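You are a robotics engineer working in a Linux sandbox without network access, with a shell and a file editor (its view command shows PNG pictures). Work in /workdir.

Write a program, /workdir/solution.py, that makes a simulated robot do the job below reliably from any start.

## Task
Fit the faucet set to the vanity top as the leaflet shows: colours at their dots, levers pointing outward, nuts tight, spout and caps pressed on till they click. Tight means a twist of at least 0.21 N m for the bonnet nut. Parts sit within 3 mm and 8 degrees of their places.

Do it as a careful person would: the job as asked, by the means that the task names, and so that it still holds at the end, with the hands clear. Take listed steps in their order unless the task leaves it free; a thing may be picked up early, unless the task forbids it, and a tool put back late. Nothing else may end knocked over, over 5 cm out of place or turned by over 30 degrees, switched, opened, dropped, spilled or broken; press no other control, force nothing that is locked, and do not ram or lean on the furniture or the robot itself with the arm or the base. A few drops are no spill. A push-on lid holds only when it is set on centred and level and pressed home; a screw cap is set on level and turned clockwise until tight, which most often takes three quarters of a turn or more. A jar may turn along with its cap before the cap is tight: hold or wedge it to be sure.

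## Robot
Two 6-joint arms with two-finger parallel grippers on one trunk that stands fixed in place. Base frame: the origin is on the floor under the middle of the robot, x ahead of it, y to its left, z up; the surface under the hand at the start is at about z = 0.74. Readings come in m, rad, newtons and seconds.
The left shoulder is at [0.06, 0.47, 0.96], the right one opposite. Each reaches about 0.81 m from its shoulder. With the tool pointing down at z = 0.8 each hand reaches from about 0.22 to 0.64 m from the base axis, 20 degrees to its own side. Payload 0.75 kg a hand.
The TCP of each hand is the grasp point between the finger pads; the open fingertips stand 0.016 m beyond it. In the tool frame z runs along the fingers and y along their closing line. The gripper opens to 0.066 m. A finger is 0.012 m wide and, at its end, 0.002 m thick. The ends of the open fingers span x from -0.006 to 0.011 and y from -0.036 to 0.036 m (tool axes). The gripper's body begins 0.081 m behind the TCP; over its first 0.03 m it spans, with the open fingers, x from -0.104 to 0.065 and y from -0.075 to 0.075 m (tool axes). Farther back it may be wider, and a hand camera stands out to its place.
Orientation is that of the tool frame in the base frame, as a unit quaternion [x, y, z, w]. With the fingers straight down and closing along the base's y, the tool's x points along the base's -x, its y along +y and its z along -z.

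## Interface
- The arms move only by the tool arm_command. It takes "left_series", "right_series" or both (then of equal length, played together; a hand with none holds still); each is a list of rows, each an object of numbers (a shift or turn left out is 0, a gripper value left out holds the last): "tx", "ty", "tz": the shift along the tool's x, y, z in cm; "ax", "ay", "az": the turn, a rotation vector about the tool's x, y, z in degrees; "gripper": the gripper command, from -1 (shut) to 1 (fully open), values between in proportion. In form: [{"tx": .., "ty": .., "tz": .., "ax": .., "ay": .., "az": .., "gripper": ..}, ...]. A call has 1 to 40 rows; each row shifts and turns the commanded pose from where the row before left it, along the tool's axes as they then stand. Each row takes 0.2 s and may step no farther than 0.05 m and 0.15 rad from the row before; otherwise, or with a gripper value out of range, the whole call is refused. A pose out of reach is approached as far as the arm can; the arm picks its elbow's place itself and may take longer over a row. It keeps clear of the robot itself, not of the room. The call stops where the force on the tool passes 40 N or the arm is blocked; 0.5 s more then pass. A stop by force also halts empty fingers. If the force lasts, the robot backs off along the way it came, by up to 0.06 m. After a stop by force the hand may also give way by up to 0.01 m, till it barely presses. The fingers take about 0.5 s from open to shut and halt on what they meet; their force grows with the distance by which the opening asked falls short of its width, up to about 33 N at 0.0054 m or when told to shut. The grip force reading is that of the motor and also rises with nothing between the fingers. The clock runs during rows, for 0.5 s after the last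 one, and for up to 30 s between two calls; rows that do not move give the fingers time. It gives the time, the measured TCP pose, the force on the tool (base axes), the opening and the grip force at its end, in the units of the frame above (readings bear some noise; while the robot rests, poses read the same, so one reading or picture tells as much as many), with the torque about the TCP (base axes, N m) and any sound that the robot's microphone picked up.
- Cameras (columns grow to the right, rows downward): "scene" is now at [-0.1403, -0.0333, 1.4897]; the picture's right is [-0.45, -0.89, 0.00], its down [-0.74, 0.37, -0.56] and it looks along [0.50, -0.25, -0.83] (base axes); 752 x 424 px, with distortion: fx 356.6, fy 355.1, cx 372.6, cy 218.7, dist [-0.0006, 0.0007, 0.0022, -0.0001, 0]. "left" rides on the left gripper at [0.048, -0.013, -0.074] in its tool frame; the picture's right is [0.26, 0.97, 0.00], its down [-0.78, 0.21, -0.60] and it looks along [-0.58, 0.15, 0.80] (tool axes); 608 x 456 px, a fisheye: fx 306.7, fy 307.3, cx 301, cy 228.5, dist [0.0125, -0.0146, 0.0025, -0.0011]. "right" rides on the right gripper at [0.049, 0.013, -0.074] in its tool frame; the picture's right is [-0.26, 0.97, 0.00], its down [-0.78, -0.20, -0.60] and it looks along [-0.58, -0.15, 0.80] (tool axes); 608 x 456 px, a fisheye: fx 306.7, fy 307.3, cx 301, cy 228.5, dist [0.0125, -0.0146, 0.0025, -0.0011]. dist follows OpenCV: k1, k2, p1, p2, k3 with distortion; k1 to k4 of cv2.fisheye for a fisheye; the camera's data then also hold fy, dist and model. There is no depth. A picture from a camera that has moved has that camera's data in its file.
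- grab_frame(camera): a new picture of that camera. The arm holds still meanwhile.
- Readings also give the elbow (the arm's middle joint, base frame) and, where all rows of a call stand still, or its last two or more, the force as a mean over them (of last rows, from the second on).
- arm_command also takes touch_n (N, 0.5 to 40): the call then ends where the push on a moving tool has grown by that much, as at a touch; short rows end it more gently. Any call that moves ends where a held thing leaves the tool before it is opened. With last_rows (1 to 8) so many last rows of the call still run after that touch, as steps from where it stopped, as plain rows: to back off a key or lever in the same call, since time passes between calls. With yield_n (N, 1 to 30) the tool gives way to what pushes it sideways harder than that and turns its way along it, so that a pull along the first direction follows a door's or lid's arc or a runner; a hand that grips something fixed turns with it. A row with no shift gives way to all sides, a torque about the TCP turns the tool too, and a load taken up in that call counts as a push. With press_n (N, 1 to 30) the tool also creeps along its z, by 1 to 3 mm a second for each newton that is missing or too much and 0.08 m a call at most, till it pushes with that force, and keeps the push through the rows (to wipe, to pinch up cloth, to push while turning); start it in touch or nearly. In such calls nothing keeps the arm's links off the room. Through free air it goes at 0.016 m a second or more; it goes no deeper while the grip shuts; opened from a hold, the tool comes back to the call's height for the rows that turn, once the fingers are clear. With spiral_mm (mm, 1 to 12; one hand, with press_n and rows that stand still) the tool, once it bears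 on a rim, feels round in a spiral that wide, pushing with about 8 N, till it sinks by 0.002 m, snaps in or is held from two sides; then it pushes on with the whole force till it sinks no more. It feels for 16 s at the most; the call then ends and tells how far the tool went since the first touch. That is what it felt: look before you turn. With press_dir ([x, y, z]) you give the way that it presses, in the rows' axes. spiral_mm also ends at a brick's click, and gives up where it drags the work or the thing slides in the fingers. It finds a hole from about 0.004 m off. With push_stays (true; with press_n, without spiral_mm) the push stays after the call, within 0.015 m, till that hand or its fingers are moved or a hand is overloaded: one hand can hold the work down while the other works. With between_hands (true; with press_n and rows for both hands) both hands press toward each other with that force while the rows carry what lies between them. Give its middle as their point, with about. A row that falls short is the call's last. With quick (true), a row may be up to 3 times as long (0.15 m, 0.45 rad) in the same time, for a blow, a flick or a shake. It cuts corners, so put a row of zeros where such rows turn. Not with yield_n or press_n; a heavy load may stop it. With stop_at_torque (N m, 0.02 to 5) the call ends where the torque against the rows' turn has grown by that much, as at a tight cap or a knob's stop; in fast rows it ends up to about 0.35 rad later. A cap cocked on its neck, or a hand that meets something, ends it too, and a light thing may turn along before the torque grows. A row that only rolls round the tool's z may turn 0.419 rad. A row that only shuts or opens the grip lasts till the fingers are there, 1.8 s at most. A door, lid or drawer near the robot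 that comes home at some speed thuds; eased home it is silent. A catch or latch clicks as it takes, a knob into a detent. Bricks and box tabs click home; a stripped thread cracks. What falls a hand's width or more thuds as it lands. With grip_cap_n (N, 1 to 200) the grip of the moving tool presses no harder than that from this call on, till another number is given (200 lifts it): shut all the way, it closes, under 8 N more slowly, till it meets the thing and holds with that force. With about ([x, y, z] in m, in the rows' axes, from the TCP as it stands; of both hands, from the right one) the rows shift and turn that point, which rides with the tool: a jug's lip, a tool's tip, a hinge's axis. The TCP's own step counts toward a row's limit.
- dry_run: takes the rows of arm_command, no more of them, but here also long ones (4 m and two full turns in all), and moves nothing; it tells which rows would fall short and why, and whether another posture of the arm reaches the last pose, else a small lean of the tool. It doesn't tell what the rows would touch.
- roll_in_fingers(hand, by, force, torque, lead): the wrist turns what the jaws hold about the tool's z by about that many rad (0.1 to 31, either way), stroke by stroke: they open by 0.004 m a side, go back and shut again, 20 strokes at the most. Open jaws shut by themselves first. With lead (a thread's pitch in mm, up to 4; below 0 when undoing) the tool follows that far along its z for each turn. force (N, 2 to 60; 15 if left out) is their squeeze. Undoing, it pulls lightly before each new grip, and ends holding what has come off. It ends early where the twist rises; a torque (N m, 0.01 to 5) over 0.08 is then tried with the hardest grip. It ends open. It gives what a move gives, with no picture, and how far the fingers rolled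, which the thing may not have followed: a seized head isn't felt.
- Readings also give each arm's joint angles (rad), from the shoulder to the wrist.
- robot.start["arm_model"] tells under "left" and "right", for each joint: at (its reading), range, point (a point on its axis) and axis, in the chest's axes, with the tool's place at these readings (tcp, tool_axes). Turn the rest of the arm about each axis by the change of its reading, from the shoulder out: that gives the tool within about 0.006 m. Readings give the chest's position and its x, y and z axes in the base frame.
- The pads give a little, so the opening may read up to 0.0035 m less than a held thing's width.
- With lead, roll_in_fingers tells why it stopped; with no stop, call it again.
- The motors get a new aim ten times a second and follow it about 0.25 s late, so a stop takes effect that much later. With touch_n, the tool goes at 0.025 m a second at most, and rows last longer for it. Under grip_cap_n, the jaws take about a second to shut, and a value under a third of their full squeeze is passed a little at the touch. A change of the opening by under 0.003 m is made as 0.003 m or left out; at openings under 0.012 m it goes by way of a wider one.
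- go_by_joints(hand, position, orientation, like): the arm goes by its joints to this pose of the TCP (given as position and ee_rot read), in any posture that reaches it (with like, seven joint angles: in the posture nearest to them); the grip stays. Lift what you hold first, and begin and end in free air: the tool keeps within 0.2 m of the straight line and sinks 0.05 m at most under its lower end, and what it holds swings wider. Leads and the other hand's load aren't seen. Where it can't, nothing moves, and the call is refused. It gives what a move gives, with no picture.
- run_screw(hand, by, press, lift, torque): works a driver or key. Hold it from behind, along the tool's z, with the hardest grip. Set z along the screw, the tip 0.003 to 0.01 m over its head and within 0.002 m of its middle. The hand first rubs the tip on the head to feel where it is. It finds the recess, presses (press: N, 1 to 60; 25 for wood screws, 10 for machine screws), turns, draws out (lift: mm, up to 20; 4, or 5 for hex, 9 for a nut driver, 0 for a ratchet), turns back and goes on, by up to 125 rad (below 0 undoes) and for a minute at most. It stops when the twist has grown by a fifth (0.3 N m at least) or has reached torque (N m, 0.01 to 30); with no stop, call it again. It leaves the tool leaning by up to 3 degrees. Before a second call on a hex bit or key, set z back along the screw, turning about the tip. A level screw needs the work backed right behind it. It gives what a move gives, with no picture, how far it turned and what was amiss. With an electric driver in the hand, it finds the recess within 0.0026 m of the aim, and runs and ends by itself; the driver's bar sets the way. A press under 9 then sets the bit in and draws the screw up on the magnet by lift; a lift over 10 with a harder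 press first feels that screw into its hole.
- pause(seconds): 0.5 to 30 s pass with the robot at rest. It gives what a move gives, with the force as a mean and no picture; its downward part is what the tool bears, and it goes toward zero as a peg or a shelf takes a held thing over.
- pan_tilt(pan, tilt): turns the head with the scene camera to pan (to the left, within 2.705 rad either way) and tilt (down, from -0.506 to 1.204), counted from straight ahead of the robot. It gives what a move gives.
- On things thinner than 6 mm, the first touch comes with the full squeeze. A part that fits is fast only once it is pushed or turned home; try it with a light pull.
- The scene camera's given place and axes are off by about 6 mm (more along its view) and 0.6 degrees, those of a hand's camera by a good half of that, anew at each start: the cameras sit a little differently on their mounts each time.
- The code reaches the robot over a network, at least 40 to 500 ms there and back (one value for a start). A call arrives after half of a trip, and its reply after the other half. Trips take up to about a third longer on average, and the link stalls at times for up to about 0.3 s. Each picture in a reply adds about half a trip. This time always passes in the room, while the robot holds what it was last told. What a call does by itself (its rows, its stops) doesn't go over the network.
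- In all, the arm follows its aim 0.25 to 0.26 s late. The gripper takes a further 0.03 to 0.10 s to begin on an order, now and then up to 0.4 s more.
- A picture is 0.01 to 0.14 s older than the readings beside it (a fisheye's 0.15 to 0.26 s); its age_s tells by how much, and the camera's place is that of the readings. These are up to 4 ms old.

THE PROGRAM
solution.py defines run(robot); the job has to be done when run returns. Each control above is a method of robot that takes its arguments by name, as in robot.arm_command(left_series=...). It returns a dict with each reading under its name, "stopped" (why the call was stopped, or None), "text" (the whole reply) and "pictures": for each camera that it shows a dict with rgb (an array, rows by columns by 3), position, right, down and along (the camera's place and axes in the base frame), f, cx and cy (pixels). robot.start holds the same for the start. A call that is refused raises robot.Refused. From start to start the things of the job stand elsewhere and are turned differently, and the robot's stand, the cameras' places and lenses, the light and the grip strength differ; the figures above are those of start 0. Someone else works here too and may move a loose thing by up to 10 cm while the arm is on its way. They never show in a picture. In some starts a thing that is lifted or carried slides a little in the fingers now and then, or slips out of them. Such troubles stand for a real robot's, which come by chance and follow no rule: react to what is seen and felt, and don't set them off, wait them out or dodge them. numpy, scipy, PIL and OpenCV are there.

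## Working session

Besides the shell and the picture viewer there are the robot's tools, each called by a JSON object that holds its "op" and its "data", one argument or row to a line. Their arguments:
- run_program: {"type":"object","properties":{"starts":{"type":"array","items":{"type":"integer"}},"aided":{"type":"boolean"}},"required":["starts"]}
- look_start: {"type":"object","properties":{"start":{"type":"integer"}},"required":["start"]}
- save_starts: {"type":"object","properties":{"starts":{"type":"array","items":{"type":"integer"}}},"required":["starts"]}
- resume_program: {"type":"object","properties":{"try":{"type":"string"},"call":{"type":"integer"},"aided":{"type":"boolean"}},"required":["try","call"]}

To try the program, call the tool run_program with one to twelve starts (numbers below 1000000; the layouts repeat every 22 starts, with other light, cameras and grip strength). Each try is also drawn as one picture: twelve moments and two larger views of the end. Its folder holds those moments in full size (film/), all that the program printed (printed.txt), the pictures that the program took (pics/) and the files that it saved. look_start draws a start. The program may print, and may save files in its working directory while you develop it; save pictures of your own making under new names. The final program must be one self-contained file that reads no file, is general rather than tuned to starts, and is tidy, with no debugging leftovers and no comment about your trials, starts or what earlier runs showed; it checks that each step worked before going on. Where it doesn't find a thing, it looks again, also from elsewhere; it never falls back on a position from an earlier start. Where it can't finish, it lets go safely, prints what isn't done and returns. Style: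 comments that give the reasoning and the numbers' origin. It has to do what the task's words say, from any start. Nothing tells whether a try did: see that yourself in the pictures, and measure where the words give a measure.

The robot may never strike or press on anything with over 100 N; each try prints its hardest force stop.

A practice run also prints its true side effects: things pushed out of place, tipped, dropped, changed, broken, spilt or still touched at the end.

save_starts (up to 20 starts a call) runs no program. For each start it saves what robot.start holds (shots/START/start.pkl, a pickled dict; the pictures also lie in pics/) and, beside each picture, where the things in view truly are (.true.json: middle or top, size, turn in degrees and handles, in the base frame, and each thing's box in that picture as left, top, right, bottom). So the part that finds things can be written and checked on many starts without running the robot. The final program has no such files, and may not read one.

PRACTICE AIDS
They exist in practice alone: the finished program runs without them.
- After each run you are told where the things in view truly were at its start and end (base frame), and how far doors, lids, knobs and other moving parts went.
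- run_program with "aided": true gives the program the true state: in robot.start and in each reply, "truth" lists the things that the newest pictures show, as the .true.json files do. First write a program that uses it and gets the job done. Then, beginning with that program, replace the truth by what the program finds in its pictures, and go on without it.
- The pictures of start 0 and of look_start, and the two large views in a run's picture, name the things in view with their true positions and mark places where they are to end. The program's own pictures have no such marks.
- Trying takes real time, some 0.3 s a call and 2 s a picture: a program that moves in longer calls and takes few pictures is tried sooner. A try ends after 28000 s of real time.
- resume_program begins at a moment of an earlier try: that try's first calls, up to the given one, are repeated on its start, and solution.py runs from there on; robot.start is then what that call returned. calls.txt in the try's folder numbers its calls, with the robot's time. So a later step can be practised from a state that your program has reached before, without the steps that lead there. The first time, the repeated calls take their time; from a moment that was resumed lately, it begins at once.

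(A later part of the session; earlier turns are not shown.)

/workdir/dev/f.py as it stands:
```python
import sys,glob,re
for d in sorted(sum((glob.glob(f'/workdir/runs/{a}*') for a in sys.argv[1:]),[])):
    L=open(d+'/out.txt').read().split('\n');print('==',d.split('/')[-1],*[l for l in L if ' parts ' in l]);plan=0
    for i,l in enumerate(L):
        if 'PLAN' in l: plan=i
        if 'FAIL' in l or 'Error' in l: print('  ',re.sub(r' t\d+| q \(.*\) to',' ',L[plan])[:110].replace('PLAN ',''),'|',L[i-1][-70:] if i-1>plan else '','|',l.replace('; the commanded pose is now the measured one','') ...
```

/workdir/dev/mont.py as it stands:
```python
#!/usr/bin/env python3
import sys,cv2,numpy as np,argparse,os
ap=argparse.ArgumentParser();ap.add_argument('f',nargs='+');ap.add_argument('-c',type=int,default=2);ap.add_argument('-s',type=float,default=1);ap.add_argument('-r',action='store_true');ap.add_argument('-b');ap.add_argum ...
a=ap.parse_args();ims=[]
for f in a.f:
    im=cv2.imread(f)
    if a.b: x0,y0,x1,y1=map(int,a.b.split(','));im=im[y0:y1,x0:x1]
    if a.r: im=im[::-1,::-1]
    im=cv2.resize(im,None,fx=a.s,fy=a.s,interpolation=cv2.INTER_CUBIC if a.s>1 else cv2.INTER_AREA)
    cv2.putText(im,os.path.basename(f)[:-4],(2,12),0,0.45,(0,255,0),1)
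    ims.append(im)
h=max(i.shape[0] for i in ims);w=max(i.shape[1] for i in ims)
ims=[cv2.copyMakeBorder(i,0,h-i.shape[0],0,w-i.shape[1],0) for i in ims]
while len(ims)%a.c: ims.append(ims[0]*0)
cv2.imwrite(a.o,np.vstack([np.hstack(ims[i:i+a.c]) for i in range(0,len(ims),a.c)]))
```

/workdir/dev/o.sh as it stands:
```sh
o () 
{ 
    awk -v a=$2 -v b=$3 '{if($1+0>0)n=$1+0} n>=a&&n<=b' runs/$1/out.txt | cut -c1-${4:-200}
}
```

{"op": "run_program", "data": {
  "starts": [110,111,112,113,114,115,116,117,118,119,120,121],
  "aided": true
}}

```text
start 110: the program ran to its end; ended at 1871 s after 1026 calls; force stops 0; side effects: none; picture: runs/033_start110/film.png
truly, at the start (base frame, m): red-banded cartridge middle [0.458, -0.014, 0.782], turned -122.0 degrees; handle bell middle [0.362, 0.064, 0.763], turned -74.0 degrees; faucet lever middle [0.528, -0.6, 0.766], turned -97.0 degrees; blue-banded cartridge middle [0.522, 0.088, 0.782], turned -122.0 degrees; handle bell middle [0.34, -0.662, 0.763], turned -75.0 degrees; faucet lever middle [0.607, -0.61, 0.766], turned -97.0 degrees; base ring middle [0.238, -0.037, 0.744], turned -73.0 degrees; base ring middle [0.295, -0.549, 0.744], turned -91.0 degrees; base ring middle [0.23, 0.096, 0.744], turned -101.0 degrees; seal sleeve middle [0.294, 0.074, 0.749], turned -76.0 degrees; lift pin middle [0.49, 0.037, 0.79], turned -122.0 degrees; drain stopper middle [0.342, -0.769, 0.762], turned -77.0 degrees; bonnet nut middle [0.362, -0.069, 0.749], turned -70.0 degrees; red index cap middle [0.235, -0.69, 0.747], turned -88.0 degrees; blue index cap middle [0.334, 0.164, 0.747], turned -57.0 degrees; faucet spout middle [0.557, -0.704, 0.829], turned -97.0 degrees
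truly, at the end (base frame, m): handle bell middle [0.428, -0.198, 0.856], turned -89.0 degrees; faucet lever middle [0.427, -0.169, 0.887], turned 91.0 degrees; handle bell middle [0.427, -0.402, 0.856], turned -74.0 degrees; faucet lever middle [0.427, -0.432, 0.887], turned -90.0 degrees; base ring middle [0.427, -0.198, 0.829], turned -118.0 degrees; base ring middle [0.427, -0.401, 0.829], turned 13.0 degrees; base ring middle [0.428, -0.299, 0.829], turned 138.0 degrees; lift pin middle [0.468, -0.299, 0.869], turned -136.0 degrees; drain stopper middle [0.31, -0.3, 0.77], turned -2.0 degrees; red index cap middle [0.427, -0.198, 0.902], turned -14.0 degrees; blue index cap middle [0.427, -0.402, 0.902], turned -117.0 degrees; faucet spout middle [0.39, -0.3, 0.904], turned -89.0 degrees

start 111: the program ran to its end; ended at 2258 s after 1164 calls; force stops 0; side effects: none; picture: runs/033_start111/film.png
truly, at the start (base frame, m): red-banded cartridge middle [0.632, 0.121, 0.782], turned -81.0 degrees; handle bell middle [0.512, 0.147, 0.763], turned -93.0 degrees; faucet lever middle [0.553, -0.499, 0.766], turned -90.0 degrees; blue-banded cartridge middle [0.613, 0.24, 0.782], turned -81.0 degrees; handle bell middle [0.412, -0.563, 0.763], turned -75.0 degrees; faucet lever middle [0.633, -0.499, 0.766], turned -90.0 degrees; base ring middle [0.404, 0.098, 0.744], turned -89.0 degrees; base ring middle [0.377, -0.462, 0.744], turned -89.0 degrees; base ring middle [0.402, 0.199, 0.744], turned -74.0 degrees; seal sleeve middle [0.3, 0.152, 0.749], turned -99.0 degrees; lift pin middle [0.623, 0.18, 0.79], turned -81.0 degrees; drain stopper middle [0.44, -0.685, 0.762], turned -57.0 degrees; bonnet nut middle [0.511, 0.053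, 0.749], turned -118.0 degrees; red index cap middle [0.398, -0.629, 0.747], turned -93.0 degrees; bonnet nut middle [0.488, -0.436, 0.749], turned -105.0 degrees; blue index cap middle [0.498, 0.281, 0.747], turned -94.0 degrees
truly, at the end (base frame, m): handle bell middle [0.528, -0.099, 0.856], turned -124.0 degrees; faucet lever middle [0.528, -0.069, 0.887], turned 90.0 degrees; handle bell middle [0.528, -0.301, 0.856], turned -45.0 degrees; faucet lever middle [0.528, -0.332, 0.887], turned -89.0 degrees; base ring middle [0.529, -0.098, 0.829], turned -135.0 degrees; base ring middle [0.529, -0.302, 0.829], turned -164.0 degrees; base ring middle [0.528, -0.201, 0.829], turned -119.0 degrees; lift pin middle [0.566, -0.2, 0.869], turned 45.0 degrees; drain stopper middle [0.409, -0.201, 0.77], turned 3.0 degrees; red index cap middle [0.528, -0.099, 0.902], turned 26.0 degrees; faucet spout middle [0.49, -0.2, 0.904], turned -90.0 degrees; peg board middle [0.592, -0.538, 0.766], turned -90.0 degrees

start 112: the program ran to its end; ended at 2344 s after 1255 calls; force stops 0; side effects: none; picture: runs/033_start112/film.png
truly, at the start (base frame, m): red-banded cartridge middle [0.591, 0.159, 0.782], turned -96.0 degrees; handle bell middle [0.485, 0.221, 0.763], turned -115.0 degrees; faucet lever middle [0.537, -0.482, 0.766], turned -64.0 degrees; blue-banded cartridge middle [0.603, 0.278, 0.782], turned -96.0 degrees; handle bell middle [0.351, -0.522, 0.763], turned -95.0 degrees; faucet lever middle [0.609, -0.446, 0.766], turned -64.0 degrees; base ring middle [0.302, 0.107, 0.744], turned -103.0 degrees; base ring middle [0.398, -0.407, 0.744], turned -107.0 degrees; base ring middle [0.322, 0.25, 0.744], turned -88.0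 degrees; seal sleeve middle [0.394, 0.144, 0.749], turned -53.0 degrees; lift pin middle [0.597, 0.219, 0.79], turned -96.0 degrees; drain stopper middle [0.334, -0.603, 0.762], turned -122.0 degrees; bonnet nut middle [0.42, 0.086, 0.749], turned -94.0 degrees; red index cap middle [0.355, -0.466, 0.747], turned -76.0 degrees; bonnet nut middle [0.42, -0.48, 0.749], turned -67.0 degrees; blue index cap middle [0.49, 0.286, 0.747], turned -96.0 degrees
truly, at the end (base frame, m): handle bell middle [0.477, -0.05, 0.856], turned -152.0 degrees; faucet lever middle [0.478, -0.282, 0.887], turned -89.0 degrees; handle bell middle [0.477, -0.253, 0.856], turned -46.0 degrees; faucet lever middle [0.477, -0.019, 0.887], turned 91.0 degrees; base ring middle [0.478, -0.049, 0.829], turned -88.0 degrees; base ring middle [0.478, -0.252, 0.829], turned 14.0 degrees; base ring middle [0.478, -0.15, 0.829], turned 71.0 degrees; lift pin middle [0.518, -0.149, 0.869], turned 163.0 degrees; drain stopper middle [0.36, -0.151, 0.77], turned -62.0 degrees; red index cap middle [0.478, -0.049, 0.902], turned -106.0 degrees; blue index cap middle [0.478, -0.252, 0.902], turned -156.0 degrees; faucet spout middle [0.44, -0.15, 0.904], turned -90.0 degrees; peg board middle [0.587, -0.5, 0.766], turned -63.0 degrees

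start 113: the program ran to its end; ended at 2068 s after 1030 calls; force stops 1, the hardest at 40 N; side effects: none; picture: runs/033_start113/film.png
truly, at the start (base frame, m): red-banded cartridge middle [0.567, 0.039, 0.782], turned -117.0 degrees; handle bell middle [0.484, 0.054, 0.763], turned -87.0 degrees; faucet lever middle [0.526, -0.668, 0.766], turned -78.0 degrees; blue-banded cartridge middle [0.621, 0.146, 0.782], turned -117.0 degrees; handle bell middle [0.393, -0.672, 0.763], turned -64.0 degrees; faucet lever middle [0.604, -0.651, 0.766], turned -78.0 degrees; base ring middle [0.39, -0.035, 0.744], turned -92.0 degrees; base ring middle [0.371, -0.583, 0.744], turned -76.0 degrees; base ring middle [0.394, 0.091, 0.744], turned -92.0 degrees; seal sleeve middle [0.317, -0.078, 0.749], turned -108.0 degrees; lift pin middle [0.594, 0.092, 0.79], turned -117.0 degrees; drain stopper middle [0.442, -0.755, 0.762], turned -100.0 degrees; bonnet nut middle [0.464, -0.031, 0.749], turned -106.0 degrees; red index cap middle [0.293, -0.67, 0.747], turned -70.0 degrees; bonnet nut middle [0.476, -0.554, 0.749], turned -106.0 degrees; blue index cap middle [0.453, 0.158, 0.747], turned -113.0 degrees
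truly, at the end (base frame, m): handle bell middle [0.528, -0.198, 0.856], turned -102.0 degrees; faucet lever middle [0.528, -0.432, 0.887], turned -89.0 degrees; handle bell middle [0.528, -0.402, 0.856], turned -19.0 degrees; faucet lever middle [0.527, -0.169, 0.887], turned 90.0 degrees; base ring middle [0.528, -0.198, 0.829], turned -61.0 degrees; base ring middle [0.529, -0.401, 0.829], turned -1.0 degrees; base ring middle [0.528, -0.299, 0.829], turned -123.0 degrees; seal sleeve middle [0.529, -0.3, 0.839], turned 147.0 degrees; lift pin middle [0.567, -0.3, 0.869], turned 1.0 degrees; drain stopper middle [0.409, -0.3, 0.77], turned -26.0 degrees; red index cap middle [0.527, -0.199, 0.902], turned -11.0 degrees; faucet spout middle [0.49, -0.3, 0.904], turned -90.0 degrees

start 114: the program ran to its end; ended at 2308 s after 1299 calls; force stops 2, the hardest at 40 N; side effects: none; picture: runs/033_start114/film.png
truly, at the start (base frame, m): red-banded cartridge middle [0.618, 0.078, 0.782], turned -120.0 degrees; handle bell middle [0.523, 0.13, 0.763], turned -76.0 degrees; faucet lever middle [0.65, -0.556, 0.766], turned -87.0 degrees; blue-banded cartridge middle [0.677, 0.182, 0.782], turned -120.0 degrees; handle bell middle [0.531, -0.5, 0.763], turned -96.0 degrees; faucet lever middle [0.73, -0.551, 0.766], turned -87.0 degrees; base ring middle [0.441, -0.012, 0.744], turned -81.0 degrees; base ring middle [0.454, -0.503, 0.744], turned -94.0 degrees; base ring middle [0.429, 0.09, 0.744], turned -55.0 degrees; seal sleeve middle [0.339, 0.084, 0.749], turned -113.0 degrees; lift pin middle [0.648, 0.13, 0.79], turned -120.0 degrees; drain stopper middle [0.471, -0.634, 0.762], turned -106.0 degrees; bonnet nut middle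 [0.517, 0.005, 0.749], turned -90.0 degrees; red index cap middle [0.366, -0.528, 0.747], turned -84.0 degrees; bonnet nut middle [0.386, -0.48, 0.749], turned -76.0 degrees; blue index cap middle [0.445, 0.19, 0.747], turned -64.0 degrees
truly, at the end (base frame, m): handle bell middle [0.578, -0.149, 0.856], turned -123.0 degrees; faucet lever middle [0.579, -0.119, 0.887], turned 87.0 degrees; handle bell middle [0.577, -0.352, 0.856], turned 94.0 degrees; faucet lever middle [0.578, -0.382, 0.887], turned -89.0 degrees; base ring middle [0.578, -0.148, 0.829], turned -98.0 degrees; base ring middle [0.578, -0.352, 0.829], turned -178.0 degrees; base ring middle [0.579, -0.25, 0.829], turned -117.0 degrees; lift pin middle [0.616, -0.25, 0.869], turned 59.0 degrees; drain stopper middle [0.46, -0.25, 0.77], turned -62.0 degrees; red index cap middle [0.578, -0.149, 0.902], turned -114.0 degrees; blue index cap middle [0.577, -0.352, 0.902], turned -139.0 degrees; faucet spout middle [0.54, -0.251, 0.904], turned -89.0 degrees

start 115: the program ran to its end; ended at 2310 s after 1317 calls; force stops 0; side effects: none; picture: runs/033_start115/film.png
truly, at the start (base frame, m): red-banded cartridge middle [0.525, 0.124, 0.782], turned -81.0 degrees; handle bell middle [0.414, 0.229, 0.763], turned -95.0 degrees; faucet lever middle [0.524, -0.441, 0.766], turned -85.0 degrees; blue-banded cartridge middle [0.506, 0.243, 0.782], turned -81.0 degrees; handle bell middle [0.433, -0.549, 0.763], turned -111.0 degrees; faucet lever middle [0.604, -0.434, 0.766], turned -85.0 degrees; base ring middle [0.333, 0.094, 0.744], turned -87.0 degrees; base ring middle [0.267, -0.453, 0.744], turned -95.0 degrees; base ring middle [0.272, 0.241, 0.744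], turned -90.0 degrees; seal sleeve middle [0.24, 0.108, 0.749], turned -125.0 degrees; lift pin middle [0.515, 0.184, 0.79], turned -81.0 degrees; drain stopper middle [0.332, -0.623, 0.762], turned -112.0 degrees; bonnet nut middle [0.399, 0.138, 0.749], turned -59.0 degrees; red index cap middle [0.36, -0.536, 0.747], turned -65.0 degrees; bonnet nut middle [0.357, -0.394, 0.749], turned -118.0 degrees; blue index cap middle [0.313, 0.168, 0.747], turned -110.0 degrees
truly, at the end (base frame, m): handle bell middle [0.478, -0.048, 0.856], turned -139.0 degrees; faucet lever middle [0.48, -0.019, 0.887], turned 85.0 degrees; handle bell middle [0.478, -0.252, 0.856], turned -54.0 degrees; faucet lever middle [0.477, -0.282, 0.887], turned -90.0 degrees; base ring middle [0.479, -0.048, 0.829], turned -69.0 degrees; base ring middle [0.479, -0.252, 0.829], turned -65.0 degrees; base ring middle [0.478, -0.151, 0.829], turned -151.0 degrees; lift pin middle [0.517, -0.15, 0.869], turned 180.0 degrees; drain stopper middle [0.361, -0.149, 0.77], turned -50.0 degrees; red index cap middle [0.478, -0.049, 0.902], turned -80.0 degrees; blue index cap middle [0.477, -0.252, 0.902], turned -165.0 degrees; faucet spout middle [0.44, -0.15, 0.904], turned -90.0 degrees; peg board middle [0.566, -0.477, 0.766], turned -85.0 degrees

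start 116: the program ran to its end; ended at 1845 s after 955 calls; force stops 0; side effects: none; picture: runs/033_start116/film.png
truly, at the start (base frame, m): red-banded cartridge middle [0.563, 0.031, 0.782], turned -67.0 degrees; handle bell middle [0.412, 0.129, 0.763], turned -85.0 degrees; faucet lever middle [0.479, -0.512, 0.766], turned -102.0 degrees; blue-banded cartridge middle [0.517, 0.141, 0.782], turned -67.0 degrees; handle bell middle [0.348, -0.618, 0.763], turned -107.0 degrees; faucet lever middle [0.557, -0.528, 0.766], turned -102.0 degrees; base ring middle [0.327, 0.053, 0.744], turned -107.0 degrees; base ring middle [0.296, -0.53, 0.744], turned -92.0 degrees; base ring middle [0.312, 0.144, 0.744], turned -90.0 degrees; seal sleeve middle [0.247, 0.024, 0.749], turned -93.0 degrees; lift pin middle [0.54, 0.086, 0.79], turned -67.0 degrees; drain stopper middle [0.333, -0.716, 0.762], turned -95.0 degrees; bonnet nut middle [0.423, -0.003, 0.749], turned -126.0 degrees; red index cap middle [0.241, -0.636, 0.747], turned -75.0 degrees; blue index cap middle [0.426, 0.056, 0.747], turned -62.0 degrees; faucet spout middle [0.499, -0.618, 0.829], turned -102.0 degrees
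truly, at the end (base frame, m): red-banded cartridge middle [0.477, -0.148, 0.867], turned 134.0 degrees; handle bell middle [0.477, -0.148, 0.856], turned -100.0 degrees; faucet lever middle [0.478, -0.119, 0.887], turned 89.0 degrees; blue-banded cartridge middle [0.478, -0.352, 0.867], turned -153.0 degrees; handle bell middle [0.478, -0.352, 0.856], turned -47.0 degrees; faucet lever middle [0.478, -0.382, 0.887], turned -89.0 degrees; base ring middle [0.478, -0.148, 0.829], turned -123.0 degrees; base ring middle [0.477, -0.352, 0.829], turned -17.0 degrees; base ring middle [0.478, -0.249, 0.829], turned -134.0 degrees; seal sleeve middle [0.478, -0.25, 0.839], turned -77.0 degrees; lift pin middle [0.516, -0.25, 0.869], turned -1.0 degrees; drain stopper middle [0.36, -0.25, 0.77], turned -21.0 degrees; red index cap middle [0.477, -0.148, 0.902], turned 45.0 degrees; blue index cap middle [0.478, -0.352, 0.902], turned -107.0 degrees; faucet spout middle [0.44, -0.25, 0.904], turned -90.0 degrees; peg board middle [0.507, -0.559, 0.766], turned -101.0 degrees

start 117: the program ran to its end; ended at 2119 s after 1160 calls; force stops 0; side effects: none; picture: runs/033_start117/film.png
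truly, at the start (base frame, m): red-banded cartridge middle [0.609, 0.134, 0.782], turned -88.0 degrees; handle bell middle [0.415, 0.199, 0.763], turned -107.0 degrees; faucet lever middle [0.498, -0.487, 0.766], turned -92.0 degrees; blue-banded cartridge middle [0.604, 0.254, 0.782], turned -88.0 degrees; handle bell middle [0.371, -0.517, 0.763], turned -102.0 degrees; faucet lever middle [0.578, -0.49, 0.766], turned -92.0 degrees; base ring middle [0.312, 0.112, 0.744], turned -79.0 degrees; base ring middle [0.256, -0.413, 0.744], turned -109.0 degrees; base ring middle [0.321, 0.266, 0.744], turned -108.0 degrees; seal sleeve middle [0.24, 0.153, 0.749], turned -74.0 degrees; lift pin middle [0.606, 0.194, 0.79], turned -88.0 degrees; drain stopper middle [0.417, -0.6, 0.762], turned -65.0 degrees; bonnet nut middle [0.491, 0.168, 0.749], turned -78.0 degrees; red index cap middle [0.328, -0.448, 0.747], turned -58.0 degrees; bonnet nut middle [0.409, -0.403, 0.749], turned -101.0 degrees; blue index cap middle [0.407, 0.272, 0.747], turned -79.0 degrees
truly, at the end (base frame, m): handle bell middle [0.478, -0.048, 0.856], turned -152.0 degrees; faucet lever middle [0.478, -0.018, 0.887], turned 89.0 degrees; handle bell middle [0.479, -0.251, 0.856], turned -74.0 degrees; faucet lever middle [0.478, -0.281, 0.887], turned -89.0 degrees; base ring middle [0.478, -0.048, 0.829], turned -60.0 degrees; base ring middle [0.478, -0.251, 0.829], turned 0.0 degrees; base ring middle [0.478, -0.15, 0.829], turned -167.0 degrees; lift pin middle [0.517, -0.15, 0.869], turned 139.0 degrees; drain stopper middle [0.36, -0.149, 0.77], turned -6.0 degrees; red index cap middle [0.478, -0.048, 0.902], turned -89.0 degrees; blue index cap middle [0.478, -0.251, 0.902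], turned -139.0 degrees; faucet spout middle [0.44, -0.15, 0.904], turned -89.0 degrees; peg board middle [0.535, -0.528, 0.766], turned -92.0 degrees

start 118: the program ran to its end; ended at 1736 s after 978 calls; force stops 0; side effects: none; picture: runs/033_start118/film.png
truly, at the start (base frame, m): red-banded cartridge middle [0.55, -0.039, 0.782], turned -95.0 degrees; handle bell middle [0.428, 0.101, 0.763], turned -97.0 degrees; faucet lever middle [0.446, -0.621, 0.766], turned -67.0 degrees; blue-banded cartridge middle [0.562, 0.081, 0.782], turned -95.0 degrees; handle bell middle [0.298, -0.667, 0.763], turned -95.0 degrees; faucet lever middle [0.52, -0.591, 0.766], turned -67.0 degrees; base ring middle [0.308, -0.053, 0.744], turned -64.0 degrees; base ring middle [0.229, -0.54, 0.744], turned -103.0 degrees; base ring middle [0.265, 0.113, 0.744], turned -115.0 degrees; seal sleeve middle [0.25, 0.034, 0.749], turned -67.0 degrees; lift pin middle [0.556, 0.021, 0.79], turned -95.0 degrees; drain stopper middle [0.354, -0.738, 0.762], turned -67.0 degrees; bonnet nut middle [0.368, 0.032, 0.749], turned -115.0 degrees; red index cap middle [0.212, -0.631, 0.747], turned -104.0 degrees; bonnet nut middle [0.339, -0.564, 0.749], turned -111.0 degrees; blue index cap middle [0.449, 0.043, 0.747], turned -58.0 degrees
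truly, at the end (base frame, m): red-banded cartridge middle [0.428, -0.198, 0.867], turned -105.0 degrees; handle bell middle [0.429, -0.198, 0.856], turned -129.0 degrees; faucet lever middle [0.429, -0.432, 0.887], turned -89.0 degrees; blue-banded cartridge middle [0.428, -0.402, 0.867], turned -152.0 degrees; handle bell middle [0.429, -0.402, 0.856], turned -35.0 degrees; faucet lever middle [0.428, -0.168, 0.887], turned 90.0 degrees; base ring middle [0.428, -0.198, 0.829], turned -110.0 degrees; base ring middle [0.428, -0.401, 0.829], turned 81.0 degrees; base ring middle [0.429, -0.301, 0.829], turned -174.0 degrees; seal sleeve middle [0.428, -0.3, 0.839], turned -78.0 degrees; lift pin middle [0.469, -0.3, 0.869], turned -132.0 degrees; drain stopper middle [0.309, -0.3, 0.77], turned 7.0 degrees; bonnet nut middle [0.428, -0.198, 0.853], turned -157.0 degrees; red index cap middle [0.428, -0.198, 0.902], turned 107.0 degrees; bonnet nut middle [0.428, -0.402, 0.853], turned 158.0 degrees; blue index cap middle [0.428, -0.402, 0.902], turned -87.0 degrees

start 119: the program ran to its end; ended at 1842 s after 1020 calls; force stops 0; side effects: none; picture: runs/033_start119/film.png
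truly, at the start (base frame, m): red-banded cartridge middle [0.546, 0.054, 0.782], turned -83.0 degrees; handle bell middle [0.445, 0.12, 0.763], turned -111.0 degrees; faucet lever middle [0.464, -0.568, 0.766], turned -101.0 degrees; blue-banded cartridge middle [0.531, 0.173, 0.782], turned -83.0 degrees; handle bell middle [0.363, -0.614, 0.763], turned -91.0 degrees; faucet lever middle [0.543, -0.584, 0.766], turned -101.0 degrees; base ring middle [0.278, 0.013, 0.744], turned -126.0 degrees; base ring middle [0.279, -0.569, 0.744], turned -91.0 degrees; base ring middle [0.298, 0.143, 0.744], turned -70.0 degrees; seal sleeve middle [0.363, 0.059, 0.749], turned -67.0 degrees; lift pin middle [0.539, 0.114, 0.79], turned -83.0 degrees; drain stopper middle [0.318, -0.689, 0.762], turned -84.0 degrees; bonnet nut middle [0.463, -0.004, 0.749], turned -79.0 degrees; blue index cap middle [0.38, 0.106, 0.747], turned -114.0 degrees; faucet spout middle [0.486, -0.674, 0.829], turned -101.0 degrees; drilled block middle [0.539, 0.114, 0.754], turned -83.0 degrees
truly, at the end (base frame, m): handle bell middle [0.478, -0.149, 0.856], turned -155.0 degrees; faucet lever middle [0.478, -0.119, 0.887], turned 90.0 degrees; handle bell middle [0.478, -0.351, 0.856], turned -91.0 degrees; faucet lever middle [0.478, -0.382, 0.887], turned -90.0 degrees; base ring middle [0.477, -0.148, 0.829], turned 117.0 degrees; base ring middle [0.479, -0.352, 0.829], turned -47.0 degrees; base ring middle [0.478, -0.25, 0.829], turned -111.0 degrees; seal sleeve middle [0.478, -0.25, 0.839], turned -71.0 degrees; lift pin middle [0.517, -0.25, 0.869], turned -165.0 degrees; drain stopper middle [0.36, -0.25, 0.77], turned -9.0 degrees; red index cap middle [0.478, -0.149,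 0.902], turned -72.0 degrees; faucet spout middle [0.44, -0.25, 0.904], turned -90.0 degrees; peg board middle [0.495, -0.615, 0.766], turned -101.0 degrees

start 120: the program ran to its end; ended at 2114 s after 969 calls; force stops 0; side effects: none; picture: runs/033_start120/film.png
truly, at the start (base frame, m): red-banded cartridge middle [0.53, -0.006, 0.782], turned -118.0 degrees; handle bell middle [0.414, 0.122, 0.763], turned -62.0 degrees; faucet lever middle [0.483, -0.589, 0.766], turned -81.0 degrees; blue-banded cartridge middle [0.586, 0.1, 0.782], turned -118.0 degrees; handle bell middle [0.381, -0.597, 0.763], turned -77.0 degrees; faucet lever middle [0.562, -0.576, 0.766], turned -81.0 degrees; base ring middle [0.296, -0.003, 0.744], turned -97.0 degrees; base ring middle [0.28, -0.511, 0.744], turned -96.0 degrees; base ring middle [0.307, 0.142, 0.744], turned -94.0 degrees; seal sleeve middle [0.276, 0.082, 0.749], turned -100.0 degrees; lift pin middle [0.558, 0.047, 0.79], turned -118.0 degrees; drain stopper middle [0.363, -0.689, 0.762], turned -82.0 degrees; bonnet nut middle [0.407, 0.039, 0.749], turned -101.0 degrees; red index cap middle [0.322, -0.591, 0.747], turned -93.0 degrees; blue index cap middle [0.46, 0.187, 0.747], turned -109.0 degrees; faucet spout middle [0.54, -0.681, 0.829], turned -81.0 degrees
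truly, at the end (base frame, m): handle bell middle [0.478, -0.148, 0.856], turned -92.0 degrees; faucet lever middle [0.478, -0.381, 0.887], turned -88.0 degrees; blue-banded cartridge middle [0.478, -0.351, 0.867], turned 179.0 degrees; handle bell middle [0.478, -0.351, 0.856], turned -30.0 degrees; faucet lever middle [0.478, -0.119, 0.887], turned 90.0 degrees; base ring middle [0.478, -0.148, 0.829], turned 120.0 degrees; base ring middle [0.478, -0.352, 0.829], turned 7.0 degrees; base ring middle [0.478, -0.25, 0.829], turned -124.0 degrees; seal sleeve middle [0.479, -0.25, 0.839], turned -117.0 degrees; drain stopper middle [0.36, -0.249, 0.77], turned -6.0 degrees; red index cap middle [0.478, -0.149, 0.902], turned -33.0 degrees; blue index cap middle [0.478, -0.351, 0.902], turned 179.0 degrees; faucet spout middle [0.44, -0.251, 0.904], turned -89.0 degrees; peg board middle [0.526, -0.622, 0.766], turned -80.0 degrees

start 121: the program ran to its end; ended at 1631 s after 932 calls; force stops 0; side effects: none; picture: runs/033_start121/film.png
truly, at the start (base frame, m): red-banded cartridge middle [0.512, -0.014, 0.782], turned -106.0 degrees; handle bell middle [0.406, 0.049, 0.763], turned -90.0 degrees; faucet lever middle [0.447, -0.575, 0.766], turned -84.0 degrees; blue-banded cartridge middle [0.546, 0.101, 0.782], turned -106.0 degrees; handle bell middle [0.307, -0.657, 0.763], turned -97.0 degrees; faucet lever middle [0.526, -0.567, 0.766], turned -84.0 degrees; base ring middle [0.287, -0.063, 0.744], turned -71.0 degrees; base ring middle [0.245, 0.11, 0.744], turned -69.0 degrees; seal sleeve middle [0.283, 0.026, 0.749], turned -99.0 degrees; lift pin middle [0.529, 0.044, 0.79], turned -106.0 degrees; drain stopper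 middle [0.295, -0.745, 0.762], turned -70.0 degrees; bonnet nut middle [0.431, -0.041, 0.749], turned -96.0 degrees; red index cap middle [0.227, -0.642, 0.747], turned -63.0 degrees; blue index cap middle [0.313, 0.177, 0.747], turned -70.0 degrees; faucet spout middle [0.499, -0.67, 0.829], turned -84.0 degrees; drilled block middle [0.529, 0.044, 0.754], turned -106.0 degrees
truly, at the end (base frame, m): handle bell middle [0.427, -0.199, 0.856], turned -105.0 degrees; faucet lever middle [0.428, -0.169, 0.887], turned 89.0 degrees; handle bell middle [0.428, -0.402, 0.856], turned -36.0 degrees; faucet lever middle [0.427, -0.432, 0.887], turned -90.0 degrees; base ring middle [0.427, -0.199, 0.829], turned -132.0 degrees; base ring middle [0.429, -0.402, 0.829], turned 140.0 degrees; base ring middle [0.427, -0.3, 0.829], turned -172.0 degrees; lift pin middle [0.468, -0.299, 0.869], turned -104.0 degrees; drain stopper middle [0.31, -0.3, 0.77], turned 4.0 degrees; red index cap middle [0.427, -0.199, 0.902], turned 42.0 degrees; blue index cap middle [0.427, -0.402, 0.902], turned -147.0 degrees; faucet spout middle [0.39, -0.3, 0.904], turned -91.0 degrees; peg board middle [0.49, -0.611, 0.766], turned -83.0 degrees
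```

```bash
cd /workdir; python3 dev/f.py 033; python3 dev/t7.py 033 | cut -c1-120
```

```text
== 033_start110 19 parts [ 0.42 -0.3   0.83]
   688 handle bell (335 -663 740) cost (0.2)  right g0 tilt 0/0  (423 -401 833) | 691   sight handle bell 0.07/1.00 (6.1 5.9 -0.2) | 691  the handle bell is not where it was
== 033_start111 19 parts [ 0.52 -0.2   0.83]
   703 seal sleeve (294 150 740) cost (1.0)  right g0 tilt 24/0  (522 -205 830) | 706   sight seal sleeve 0.07/1.00 (-6.6 -11.3 -0.4) | 706  the seal sleeve is not where it was
== 033_start112 19 parts [ 0.48 -0.14  0.83]
   162 bonnet nut (422 92 740) cost (3.7)  left g0 tilt 8/0  (300 26 825) | 166   sight bonnet nut 0.08/1.00 (4.3 -12.3 0.2) | 166  the bonnet nut is not where it was
   691 base ring (301 25 825) cost (0.3)  right g0 tilt 0/0  (481 -144 825) | 700   ease (-0.8 0.3 0.1)2 703   shut 51.0 of 52.8 3.3 | 705  the base ring slipped out of the fingers
   850 handle bell (301 24 825) cost (0.6)  right g0 tilt 16/0  (481 -42 833) | 860   ease (-0.2 -0.4 -0.3)1 863   shut 42.7 of 42.5 11.1 | 865  the handle bell slipped out of the fingers
== 033_start113 19 parts [ 0.53 -0.3   0.83]
   682 lever (595 -618 758) cost (0.7)  right g0 tilt 8/0  (527 -195 879) | 723   sits (9.7 -1.6 -2.2) (5.6 3.5 -19.2) | 723  the lever does not sit right
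   987 spout (624 -748 758) cost (0.9)  right g0 tilt 24/0  (526 -297 837) | 997   ease (0.9 0.5 -0.8)2 999   shut 27.0 of 27.0 33.0 | 1002  the right in row 7 (right hand): the force on the tool passed its limit at 40 N (the readings are from after the s
== 033_start114 19 parts [ 0.57 -0.26  0.83]
   1209 spout (728 -661 758) cost (1.9)  right g0 tilt 40/0  (573 -258 837) | 1217   ease (-0.5 0.2 -0.1)1 1219   shut 26.9 of 27.0 32.9 | 1222  the right in row 6 (right hand): the force on the tool passed its limit at 40 N (the readings are from after the s
   1222 spout (712 -655 861) cost (0.7)  right g0 tilt 40/0  (573 -258 837) |  | 1223  the right in row 5 (right hand): the force on the tool passed its limit at 40 N (the readings are from after the s
== 033_start115 19 parts [ 0.48 -0.15  0.83]
   569 base ring (270 -450 740) cost (0.3)  right g0 tilt 0/0  (481 -248 825) | 578   ease (-1.0 0.5 -0.9)-1 581   shut 52.4 of 52.8 3.0 | 582  the base ring slipped out of the fingers
   905 handle bell (437 -547 740) cost (0.2)  right g0 tilt 0/0  (481 -248 833) | 914   ease (0.4 0.4 -0.6)0 917   shut 42.6 of 42.5 11.4 | 919  the handle bell slipped out of the fingers
== 033_start116 19 parts [ 0.47 -0.25  0.83]
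== 033_start117 19 parts [ 0.48 -0.16  0.83]
== 033_start118 19 parts [ 0.43 -0.3   0.83]
   587 seal sleeve (250 34 740) cost (0.4)  right g0 tilt -8/0  (427 -302 830) | 596   ease (-0.3 -0.1 -0.4)1 599   shut 23.4 of 24.2 5.2 | 600  the seal sleeve slipped out of the fingers
== 033_start119 19 parts [ 0.48 -0.25  0.83]
   555 base ring (294 144 740) cost (1.0)  right g0 tilt 24/0  (476 -249 825) | 564   ease (0.2 0.3 0.1)2 567   shut 52.4 of 52.8 4.5 | 568  the base ring slipped out of the fingers
== 033_start120 19 parts [ 0.48 -0.25  0.83]
   433 base ring (282 -510 740) cost (0.4)  right g0 tilt -8/0  (481 -350 825) | 436   sight base ring 0.05/1.00 (8.3 -2.4 -0.1) | 436  the base ring is not where it was
== 033_start121 19 parts [ 0.43 -0.3   0.83]
33_110 8/0     wig 2 hands 1 (-0.1 0.1 21.8)5     true t1 y90 [ 1. -0.] (-0.8 -0.0 -0.6) rot (0.0 -0.1 -1.0) 
33_110 -8/0    wig 0 hands 1 (0.8 -0.9 -0.1)6     true t1 y-91 [-0.  1.] (-0.7 -0.0 -1.6) rot (0.2 0.2 -2.4) 
33_111 16/0    wig 0 hands 1 (-0.0 1.0 -1.2)5     true t3 y90 [ 0. -0.] (-1.0 -0.1 0.1) rot (0.2 2.0 0.9) 
33_111 0/0     wig 1 hands 1 (0.1 0.1 22.0)5      true t1 y-90 [1. 0.] (0.1 0.1 -1.7) rot (0.1 0.1 -0.2) 
33_112 8/0     wig 0 hands 1 (1.0 1.6 -0.8)3      true t2 y90 [-2. -1.] (-0.7 -0.3 -0.2) rot (0.1 4.5 1.8) 
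33_112 0/0     wig 2 hands 1 (-0.3 -0.2 23.5)6    true t1 y-90 [0. 1.] (-0.1 0.5 -3.1) rot (-0.1 -0.1 -1.9) 
33_113 8/0     wig 0 hands 1 (0.7 1.0 -1.9)5      true t2 y71 [-1. -1.] (-0.0 -0.1 -0.3) rot (-2.9 1.1 -19.8) FAIL
33_113 0/0     wig 0 hands 1 (-0.0 1.4 -1.9)4     true t0 y-90 [ 1. -2.] (-0.0 -0.3 0.7) rot (-0.1 0.7 -3.0) 
33_114 0/-28   wig 2 hands 1 (0.8 1.4 8.1)3       true t3 y-90 [-1. -2.] (-1.2 -0.3 -0.6) rot (-0.3 0.8 2.9) 
33_115 0/20    wig 5 hands 2 (0.9 -0.7 7.1)4      true t4 y90 [1. 2.] (-1.5 0.3 -0.1) rot (0.1 1.0 -0.8) 
33_115 0/0     wig 3 hands 1 (-0.1 -0.7 24.4)3    true t1 y-90 [1. 1.] (0.8 0.8 -2.5) rot (-0.1 -0.6 0.4) 
33_116 0/20    wig 0 hands 1 (-0.1 -0.5 -1.7)5    true t2 y90 [ 0. -0.] (-1.5 0.2 -0.4) rot (0.1 0.6 -0.9) 
33_116 8/0     wig 0 hands 1 (0.6 1.8 -1.0)3      true t3 y-89 [-2. -2.] (-1.8 -0.2 1.3) rot (-0.0 2.0 0.0) 
33_117 16/0    wig 0 hands 1 (0.6 0.4 -0.8)3      true t0 y89 [-2. -0.] (0.0 -0.2 0.4) rot (-0.4 0.5 -0.9) 
33_117 8/0     wig 0 hands 1 (0.3 1.6 -2.1)4      true t1 y-89 [-2. -2.] (-0.2 -0.4 1.2) rot (0.0 0.4 0.2) 
33_118 8/0     wig 0 hands 1 (-0.6 0.4 -0.5)3     true t0 y90 [ 1. -0.] (-0.4 0.1 -2.1) rot (0.0 -0.5 -1.3) 
33_118 8/0     wig 0 hands 1 (1.0 -2.0 -0.6)6     true t2 y-89 [-1.  3.] (-0.4 -0.0 -0.4) rot (0.1 0.3 -0.0) 
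33_119 8/0     wig 0 hands 1 (0.1 -0.6 -0.9)4     true t0 y90 [1. 1.] (-0.8 -0.0 -1.1) rot (0.0 0.2 -0.2) 
33_119 0/0     wig 0 hands 1 (-0.0 0.6 -1.8)3     true t2 y-91 [ 1. -1.] (0.7 -0.0 0.5) rot (0.0 0.3 -1.2) 
33_120 8/0     wig 1 hands 1 (-0.2 0.0 21.2)3     true t1 y90 [1. 1.] (-0.8 -0.1 -0.8) rot (-0.2 0.0 -3.7) 
33_120 0/0     wig 1 hands 1 (-0.4 0.1 20.4)4     true t2 y-90 [ 1. -1.] (-0.0 -0.2 0.2) rot (0.1 0.2 -1.1) 
33_121 8/0     wig 0 hands 1 (-0.5 2.5 1.9)8      true t1 y90 [ 1. -2.] (0.5 0.5 -2.8) rot (-0.0 -0.1 -0.8) 
33_121 8/0     wig 0 hands 1 (0.1 -0.4 0.6)4      true t1 y-91 [2. 0.] (-1.0 0.1 -1.2) rot (0.0 -0.5 0.4) 
```

```bash
cd /workdir; . dev/o.sh; o 033_start113 682 765 170; o 033_start115 1040 1110 220; ls runs/033_start113/tr | awk '$0>"0682" && $0<"0765"' | tr '\n' ' '
```

```text
682   vanity 0.59/0.68 (-0.1 -0.3 -0.1)
682   sight handle bell 0.73/1.00 (1.1 -0.2 -0.8)
682   sits (1.3 -0.1 -0.8) (-0.2 0.7 0.0)
682   done handle bell | cartridge (527 -401 867) t0 y163.0; bell (528 -402 856) t0 y-19.0; ring (529 -401 829) t0 y-1.0; nut (528 -402 853) t0 y162.0
682 PLAN lever (595 -618 758) cost (0.7) t67 right g0 tilt 8/0 q (-0.2 0.9 1.1 -0.1 1.1 1.2) (0.5 0.7 1.1 0.1 1.3 -1.0) to (527 -195 879)
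685   sight lever 0.66/1.00 (-0.3 -1.9 -0.1)
691   ease (-1.7 0.1 -1.1)1 693   shut 23.0 of 23.6 18.4
698   hand 0.63/0.62 (4.1 -0.1 9.9) d (-0.0 -0.1 -0.3) rot (-2.9 1.1 -19.8) w23.0
698   vanity 0.88/0.07 (0.0 0.0 0.2)
702   ease (0.0 0.2 0.7)1  713   lower 12 free 1.1 max 1.3 (0.2 0.8 -1.0)-0 (0.2 0.8 -1.3)3 (0.7 1.0 -1.9)5
719   vanity 0.72/0.29 (-0.1 0.1 -0.1)
719   sight lever 0.60/1.00 (0.2 1.1 -1.6)
719   sits (11.0 -0.4 -3.4) (4.7 2.7 -19.0)
721   vanity 0.75/0.87 (-0.1 0.0 0.1)
721   sight lever 0.55/1.00 (-1.6 -1.6 1.9)
721   sits (9.8 -1.6 -2.2) (5.5 3.4 -19.1)
723   vanity 0.71/0.10 (0.0 -0.2 -0.0)
723   sight lever 0.54/1.00 (-0.4 0.2 0.1)
723   sits (9.7 -1.6 -2.2) (5.6 3.5 -19.2)
723   FAIL the lever does not sit right
Trying again, as the lever does not sit right.
723 PLAN lever (525 -195 879) cost (0.8) t81 right g0 tilt 8/0 q (0.5 0.7 1.0 0.1 1.4 -0.7) (0.5 0.7 1.1 0.1 1.3 -1.0) to (527 -195 879)
726   sight lever 0.64/1.00 (0.0 0.7 -0.2)
731   ease (0.3 -0.4 0.8)2 733   shut 23.0 of 23.6 17.1
736   hand 0.63/0.77 (4.6 -0.2 12.9) d (0.5 -0.2 -0.6) rot (0.5 0.5 1.6) w23.0
736   vanity 0.89/0.07 (0.0 -0.0 0.2)
740   ease (0.9 -0.4 -0.4)1  750   lower 11 free 0.6 max 1.6 (0.1 0.8 1.3)1 (0.4 0.8 -0.1)2 (0.7 1.1 -1.6)5
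756   vanity 0.73/0.10 (-0.0 -0.1 -0.0)
756   sight lever 0.56/1.00 (-0.2 -1.3 0.9)
756   sits (-0.6 -0.7 -1.1) (-1.9 3.6 0.3)
756   done lever | cartridge (527 -199 867) t0 y-106.0; bell (528 -198 856) t0 y-102.0; lever (527 -169 886) t4 y90.0; ring (528 -198 829) t0 y-61.0; nut (528 -198 853) t
756 PLAN lever (517 -635 757) cost (0.8) t92 right g0 tilt 0/0 q (-0.3 0.7 1.5 -0.0 0.9 -2.1) (0.2 0.5 1.5 -0.1 1.2 -1.3) to (526 -399 879)
759   sight lever 0.68/0.86 (-2.1 -0.6 1.0)
764   ease (-1.7 0.9 0.2)2 766   shut 23.0 of 23.6 18.6
 1045   lower 2 free 2.5 max 0.9 (0.7 -0.6 4.2)2 (0.7 -0.5 4.1)4
1045   wiggle (0.6 -0.4 3.6)4 (0.4 -0.4 3.4)0 (0.3 -0.4 3.5)2 (0.8 -0.3 2.8)7 (0.6 -0.3 2.7)6 (0.3 -0.2 2.5)2 
 1051   lower 2 free 2.4 max 0.8 (0.3 -0.2 2.5)2 (0.7 -0.1 1.8)5
1057   vanity 0.75/0.83 (-0.3 0.0 -0.1)
1057   sight lever 0.60/1.00 (0.8 -1.4 -0.8)
1057   sits (1.8 -1.1 -1.5) (2.6 1.2 -1.3)
1057   done lever | cartridge (477 -49 867) t0 y-136.0; bell (478 -48 856) t0 y-139.0; lever (480 -19 886) t4 y85.0; ring (479 -48 829) t0 y-69.0; nut (478 -48 853) t0 y-107.0
1057 PLAN lever (605 -400 758) cost (0.6) t134 right g0 tilt 0/0 q (0.1 0.9 1.1 0.0 1.1 -1.5) (0.5 0.5 1.4 -0.0 1.2 -1.0) to (481 -248 879)
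1060   sight lever 0.66/0.95 (-1.3 -0.9 1.3)
1065   ease (0.1 0.4 0.8)2 1067   shut 23.0 of 23.6 19.3
1070   hand 0.66/0.72 (4.7 0.8 9.3) d (0.8 0.8 -2.5) rot (-0.1 -0.6 0.4) w23.0
1070   vanity 0.67/0.77 (0.1 -0.3 0.1)
1074   ease (-0.0 0.3 0.1)1  1077   lower 3 free 1.0 max 0.7 (-0.0 0.3 29.1)1 (-0.2 0.1 26.4)1 (-0.1 -0.7 24.4)3
1077   wiggle (-0.2 -0.8 24.2)4 (-0.3 -0.9 24.1)4 (-0.4 -1.0 24.0)4 (-0.4 -1.1 22.5)3 (-0.4 -1.0 22.3)4 
 1082   lower 1 free 4.3 max 1.1 (-0.4 -1.0 22.3)4
1082   wiggle (-0.5 -0.9 21.7)2 (-0.5 -1.1 20.3)1 
 1086   lower 3 free 1.0 max 1.3 (-0.5 -1.1 20.3)1 (-0.6 -1.2 16.6)1 (-0.4 -1.2 13.8)3
1086   wiggle (-1.3 -1.0 10.9)-0 
 1089   lower 4 free -0.3 max 1.6 (-1.3 -0.9 6.7)1 (-0.6 -1.2 2.6)1 (-0.5 -1.0 2.1)6
1095   vanity 0.66/0.94 (-0.0 -0.2 0.3)
1095   sight lever 0.68/1.00 (-0.1 -0.7 0.9)
1095   sits (-0.3 -0.9 -0.0) (0.2 1.7 -0.3)
1095   done lever | cartridge (477 -252 867) t0 y-151.0; bell (478 -252 856) t0 y-54.0; ring (479 -252 829) t0 y-65.0; nut (478 -252 853) t0 y-173.0
1095 PLAN red cap (363 -534 740) cost (0.9) t142 right g0 tilt 16/0 q (-0.4 0.4 2.3 0.6 0.5 -2.0) (0.8 0.7 1.0 -0.0 1.2 0.1) to (480 -45 897)
1098   sight red cap 0.88/1.00 (1.4 0.1 0.4)
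1103   ease (-0.4 0.9 1.0)1 1105   shut 17.4 of 18.0 8.0
1108   hand 0.85/0.62 (4.1 -0.1 13.3) d (-0.7 -0.1 0.5) rot (0.0 0.1 -0.0) w17.4
1108   vanity 0.67/0.62 (-0.1 0.1 0.1)
0682_see.png 0685_see.png 0698_hand.png 0719_see.png 0721_see.png 0723_see.png 0726_see.png 0736_hand.png 0756_see.png 0759_see.png 
```

```bash
cd /workdir; . dev/o.sh; o 033_start115 965 1045 220; python3 dev/mont.py -c 4 -s 1.6 runs/033_start113/tr/0698_hand.png runs/033_start113/tr/0736_hand.png runs/033_start115/tr/10[0-3]*_hand.png runs/033_start115/tr/1057_see.png
```

```text
973   vanity 0.57/0.69 (-0.1 -0.2 -0.2)
973   sight handle bell 0.74/1.00 (0.9 0.0 -0.7)
973   sits (1.1 0.2 -0.7) (-0.3 0.7 0.0)
973   done handle bell | cartridge (477 -252 867) t0 y-151.0; bell (478 -252 856) t0 y-54.0; ring (479 -252 829) t0 y-65.0; nut (478 -252 853) t0 y-173.0
973 PLAN lever (525 -407 757) cost (2.2) t120 right g0 tilt 0/20 q (0.1 0.9 1.2 0.0 1.4 -1.6) (0.9 0.9 0.8 -0.3 1.3 2.6) to (480 -45 879)
976   sight lever 0.70/1.00 (-0.1 0.7 0.4)
982   ease (-1.1 0.0 -2.0)2 984   shut 11.5 of 12.0 22.9
988   hand 0.67/0.57 (2.8 0.3 10.5) d (-1.5 0.3 -0.1) rot (0.1 1.0 -0.8) w11.5
988   vanity 0.73/0.36 (-0.0 -0.1 0.2)
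992   ease (0.2 -0.2 0.5)-6  1001   lower 9 free -6.2 max 1.1 (-0.3 -0.7 12.4)-2 (0.1 -0.9 8.5)0 (0.9 -0.7 7.1)4
1001   wiggle (0.8 -0.7 7.1)3 (0.8 -0.6 7.0)2 (0.8 -0.7 6.8)4 (0.5 -0.7 6.9)3 (0.9 -0.5 6.4)6 (0.7 -0.6 6.3)3 
 1007   lower 1 free 3.4 max 0.9 (0.7 -0.6 6.3)3
1007   wiggle (0.3 -0.6 6.8)2 (0.3 -0.7 6.6)3 (0.2 -0.8 6.5)2 (0.4 -0.7 6.4)5 (1.6 0.1 4.4)5 (1.4 0.3 4.3)3 
 1013   lower 1 free 2.9 max 1.4 (1.4 0.3 4.3)3
1013   wiggle (0.3 0.1 4.5)1 (-0.5 -0.0 4.8)2 (-0.3 -0.1 4.7)4 (0.7 -0.0 4.0)5 (0.9 0.2 3.6)5 (0.6 0.1 3.4)2 
 1021   lower 2 free 1.6 max 1.0 (0.6 0.1 3.4)2 (0.9 0.2 3.1)4
1021   hand 0.69/0.57 (1.8 0.2 8.6) d (-1.0 -0.0 -1.9) rot (0.1 -2.6 -0.1) w11.5
1021   vanity 0.77/0.31 (-0.0 0.1 -0.0)
1024   ease (-0.6 0.0 -3.6)-9 (0.2 0.2 -0.4)-4  1038   lower 8 free -3.8 max 1.6 (-1.0 -1.1 14.7)1 (-0.5 -1.1 10.0)2 (-0.1 -1.1 6.2)4
1038   wiggle (-0.2 -1.1 6.1)3 (-0.2 -1.1 6.1)3 (1.2 -0.7 4.6)4 (1.2 -0.6 4.6)5 (1.2 -0.6 4.3)3 (0.7 -0.6 4.2)2 
 1045   lower 2 free 2.5 max 0.9 (0.7 -0.6 4.2)2 (0.7 -0.5 4.1)4
1045   wiggle (0.6 -0.4 3.6)4 (0.4 -0.4 3.4)0 (0.3 -0.4 3.5)2 (0.8 -0.3 2.8)7 (0.6 -0.3 2.7)6 (0.3 -0.2 2.5)2 
```

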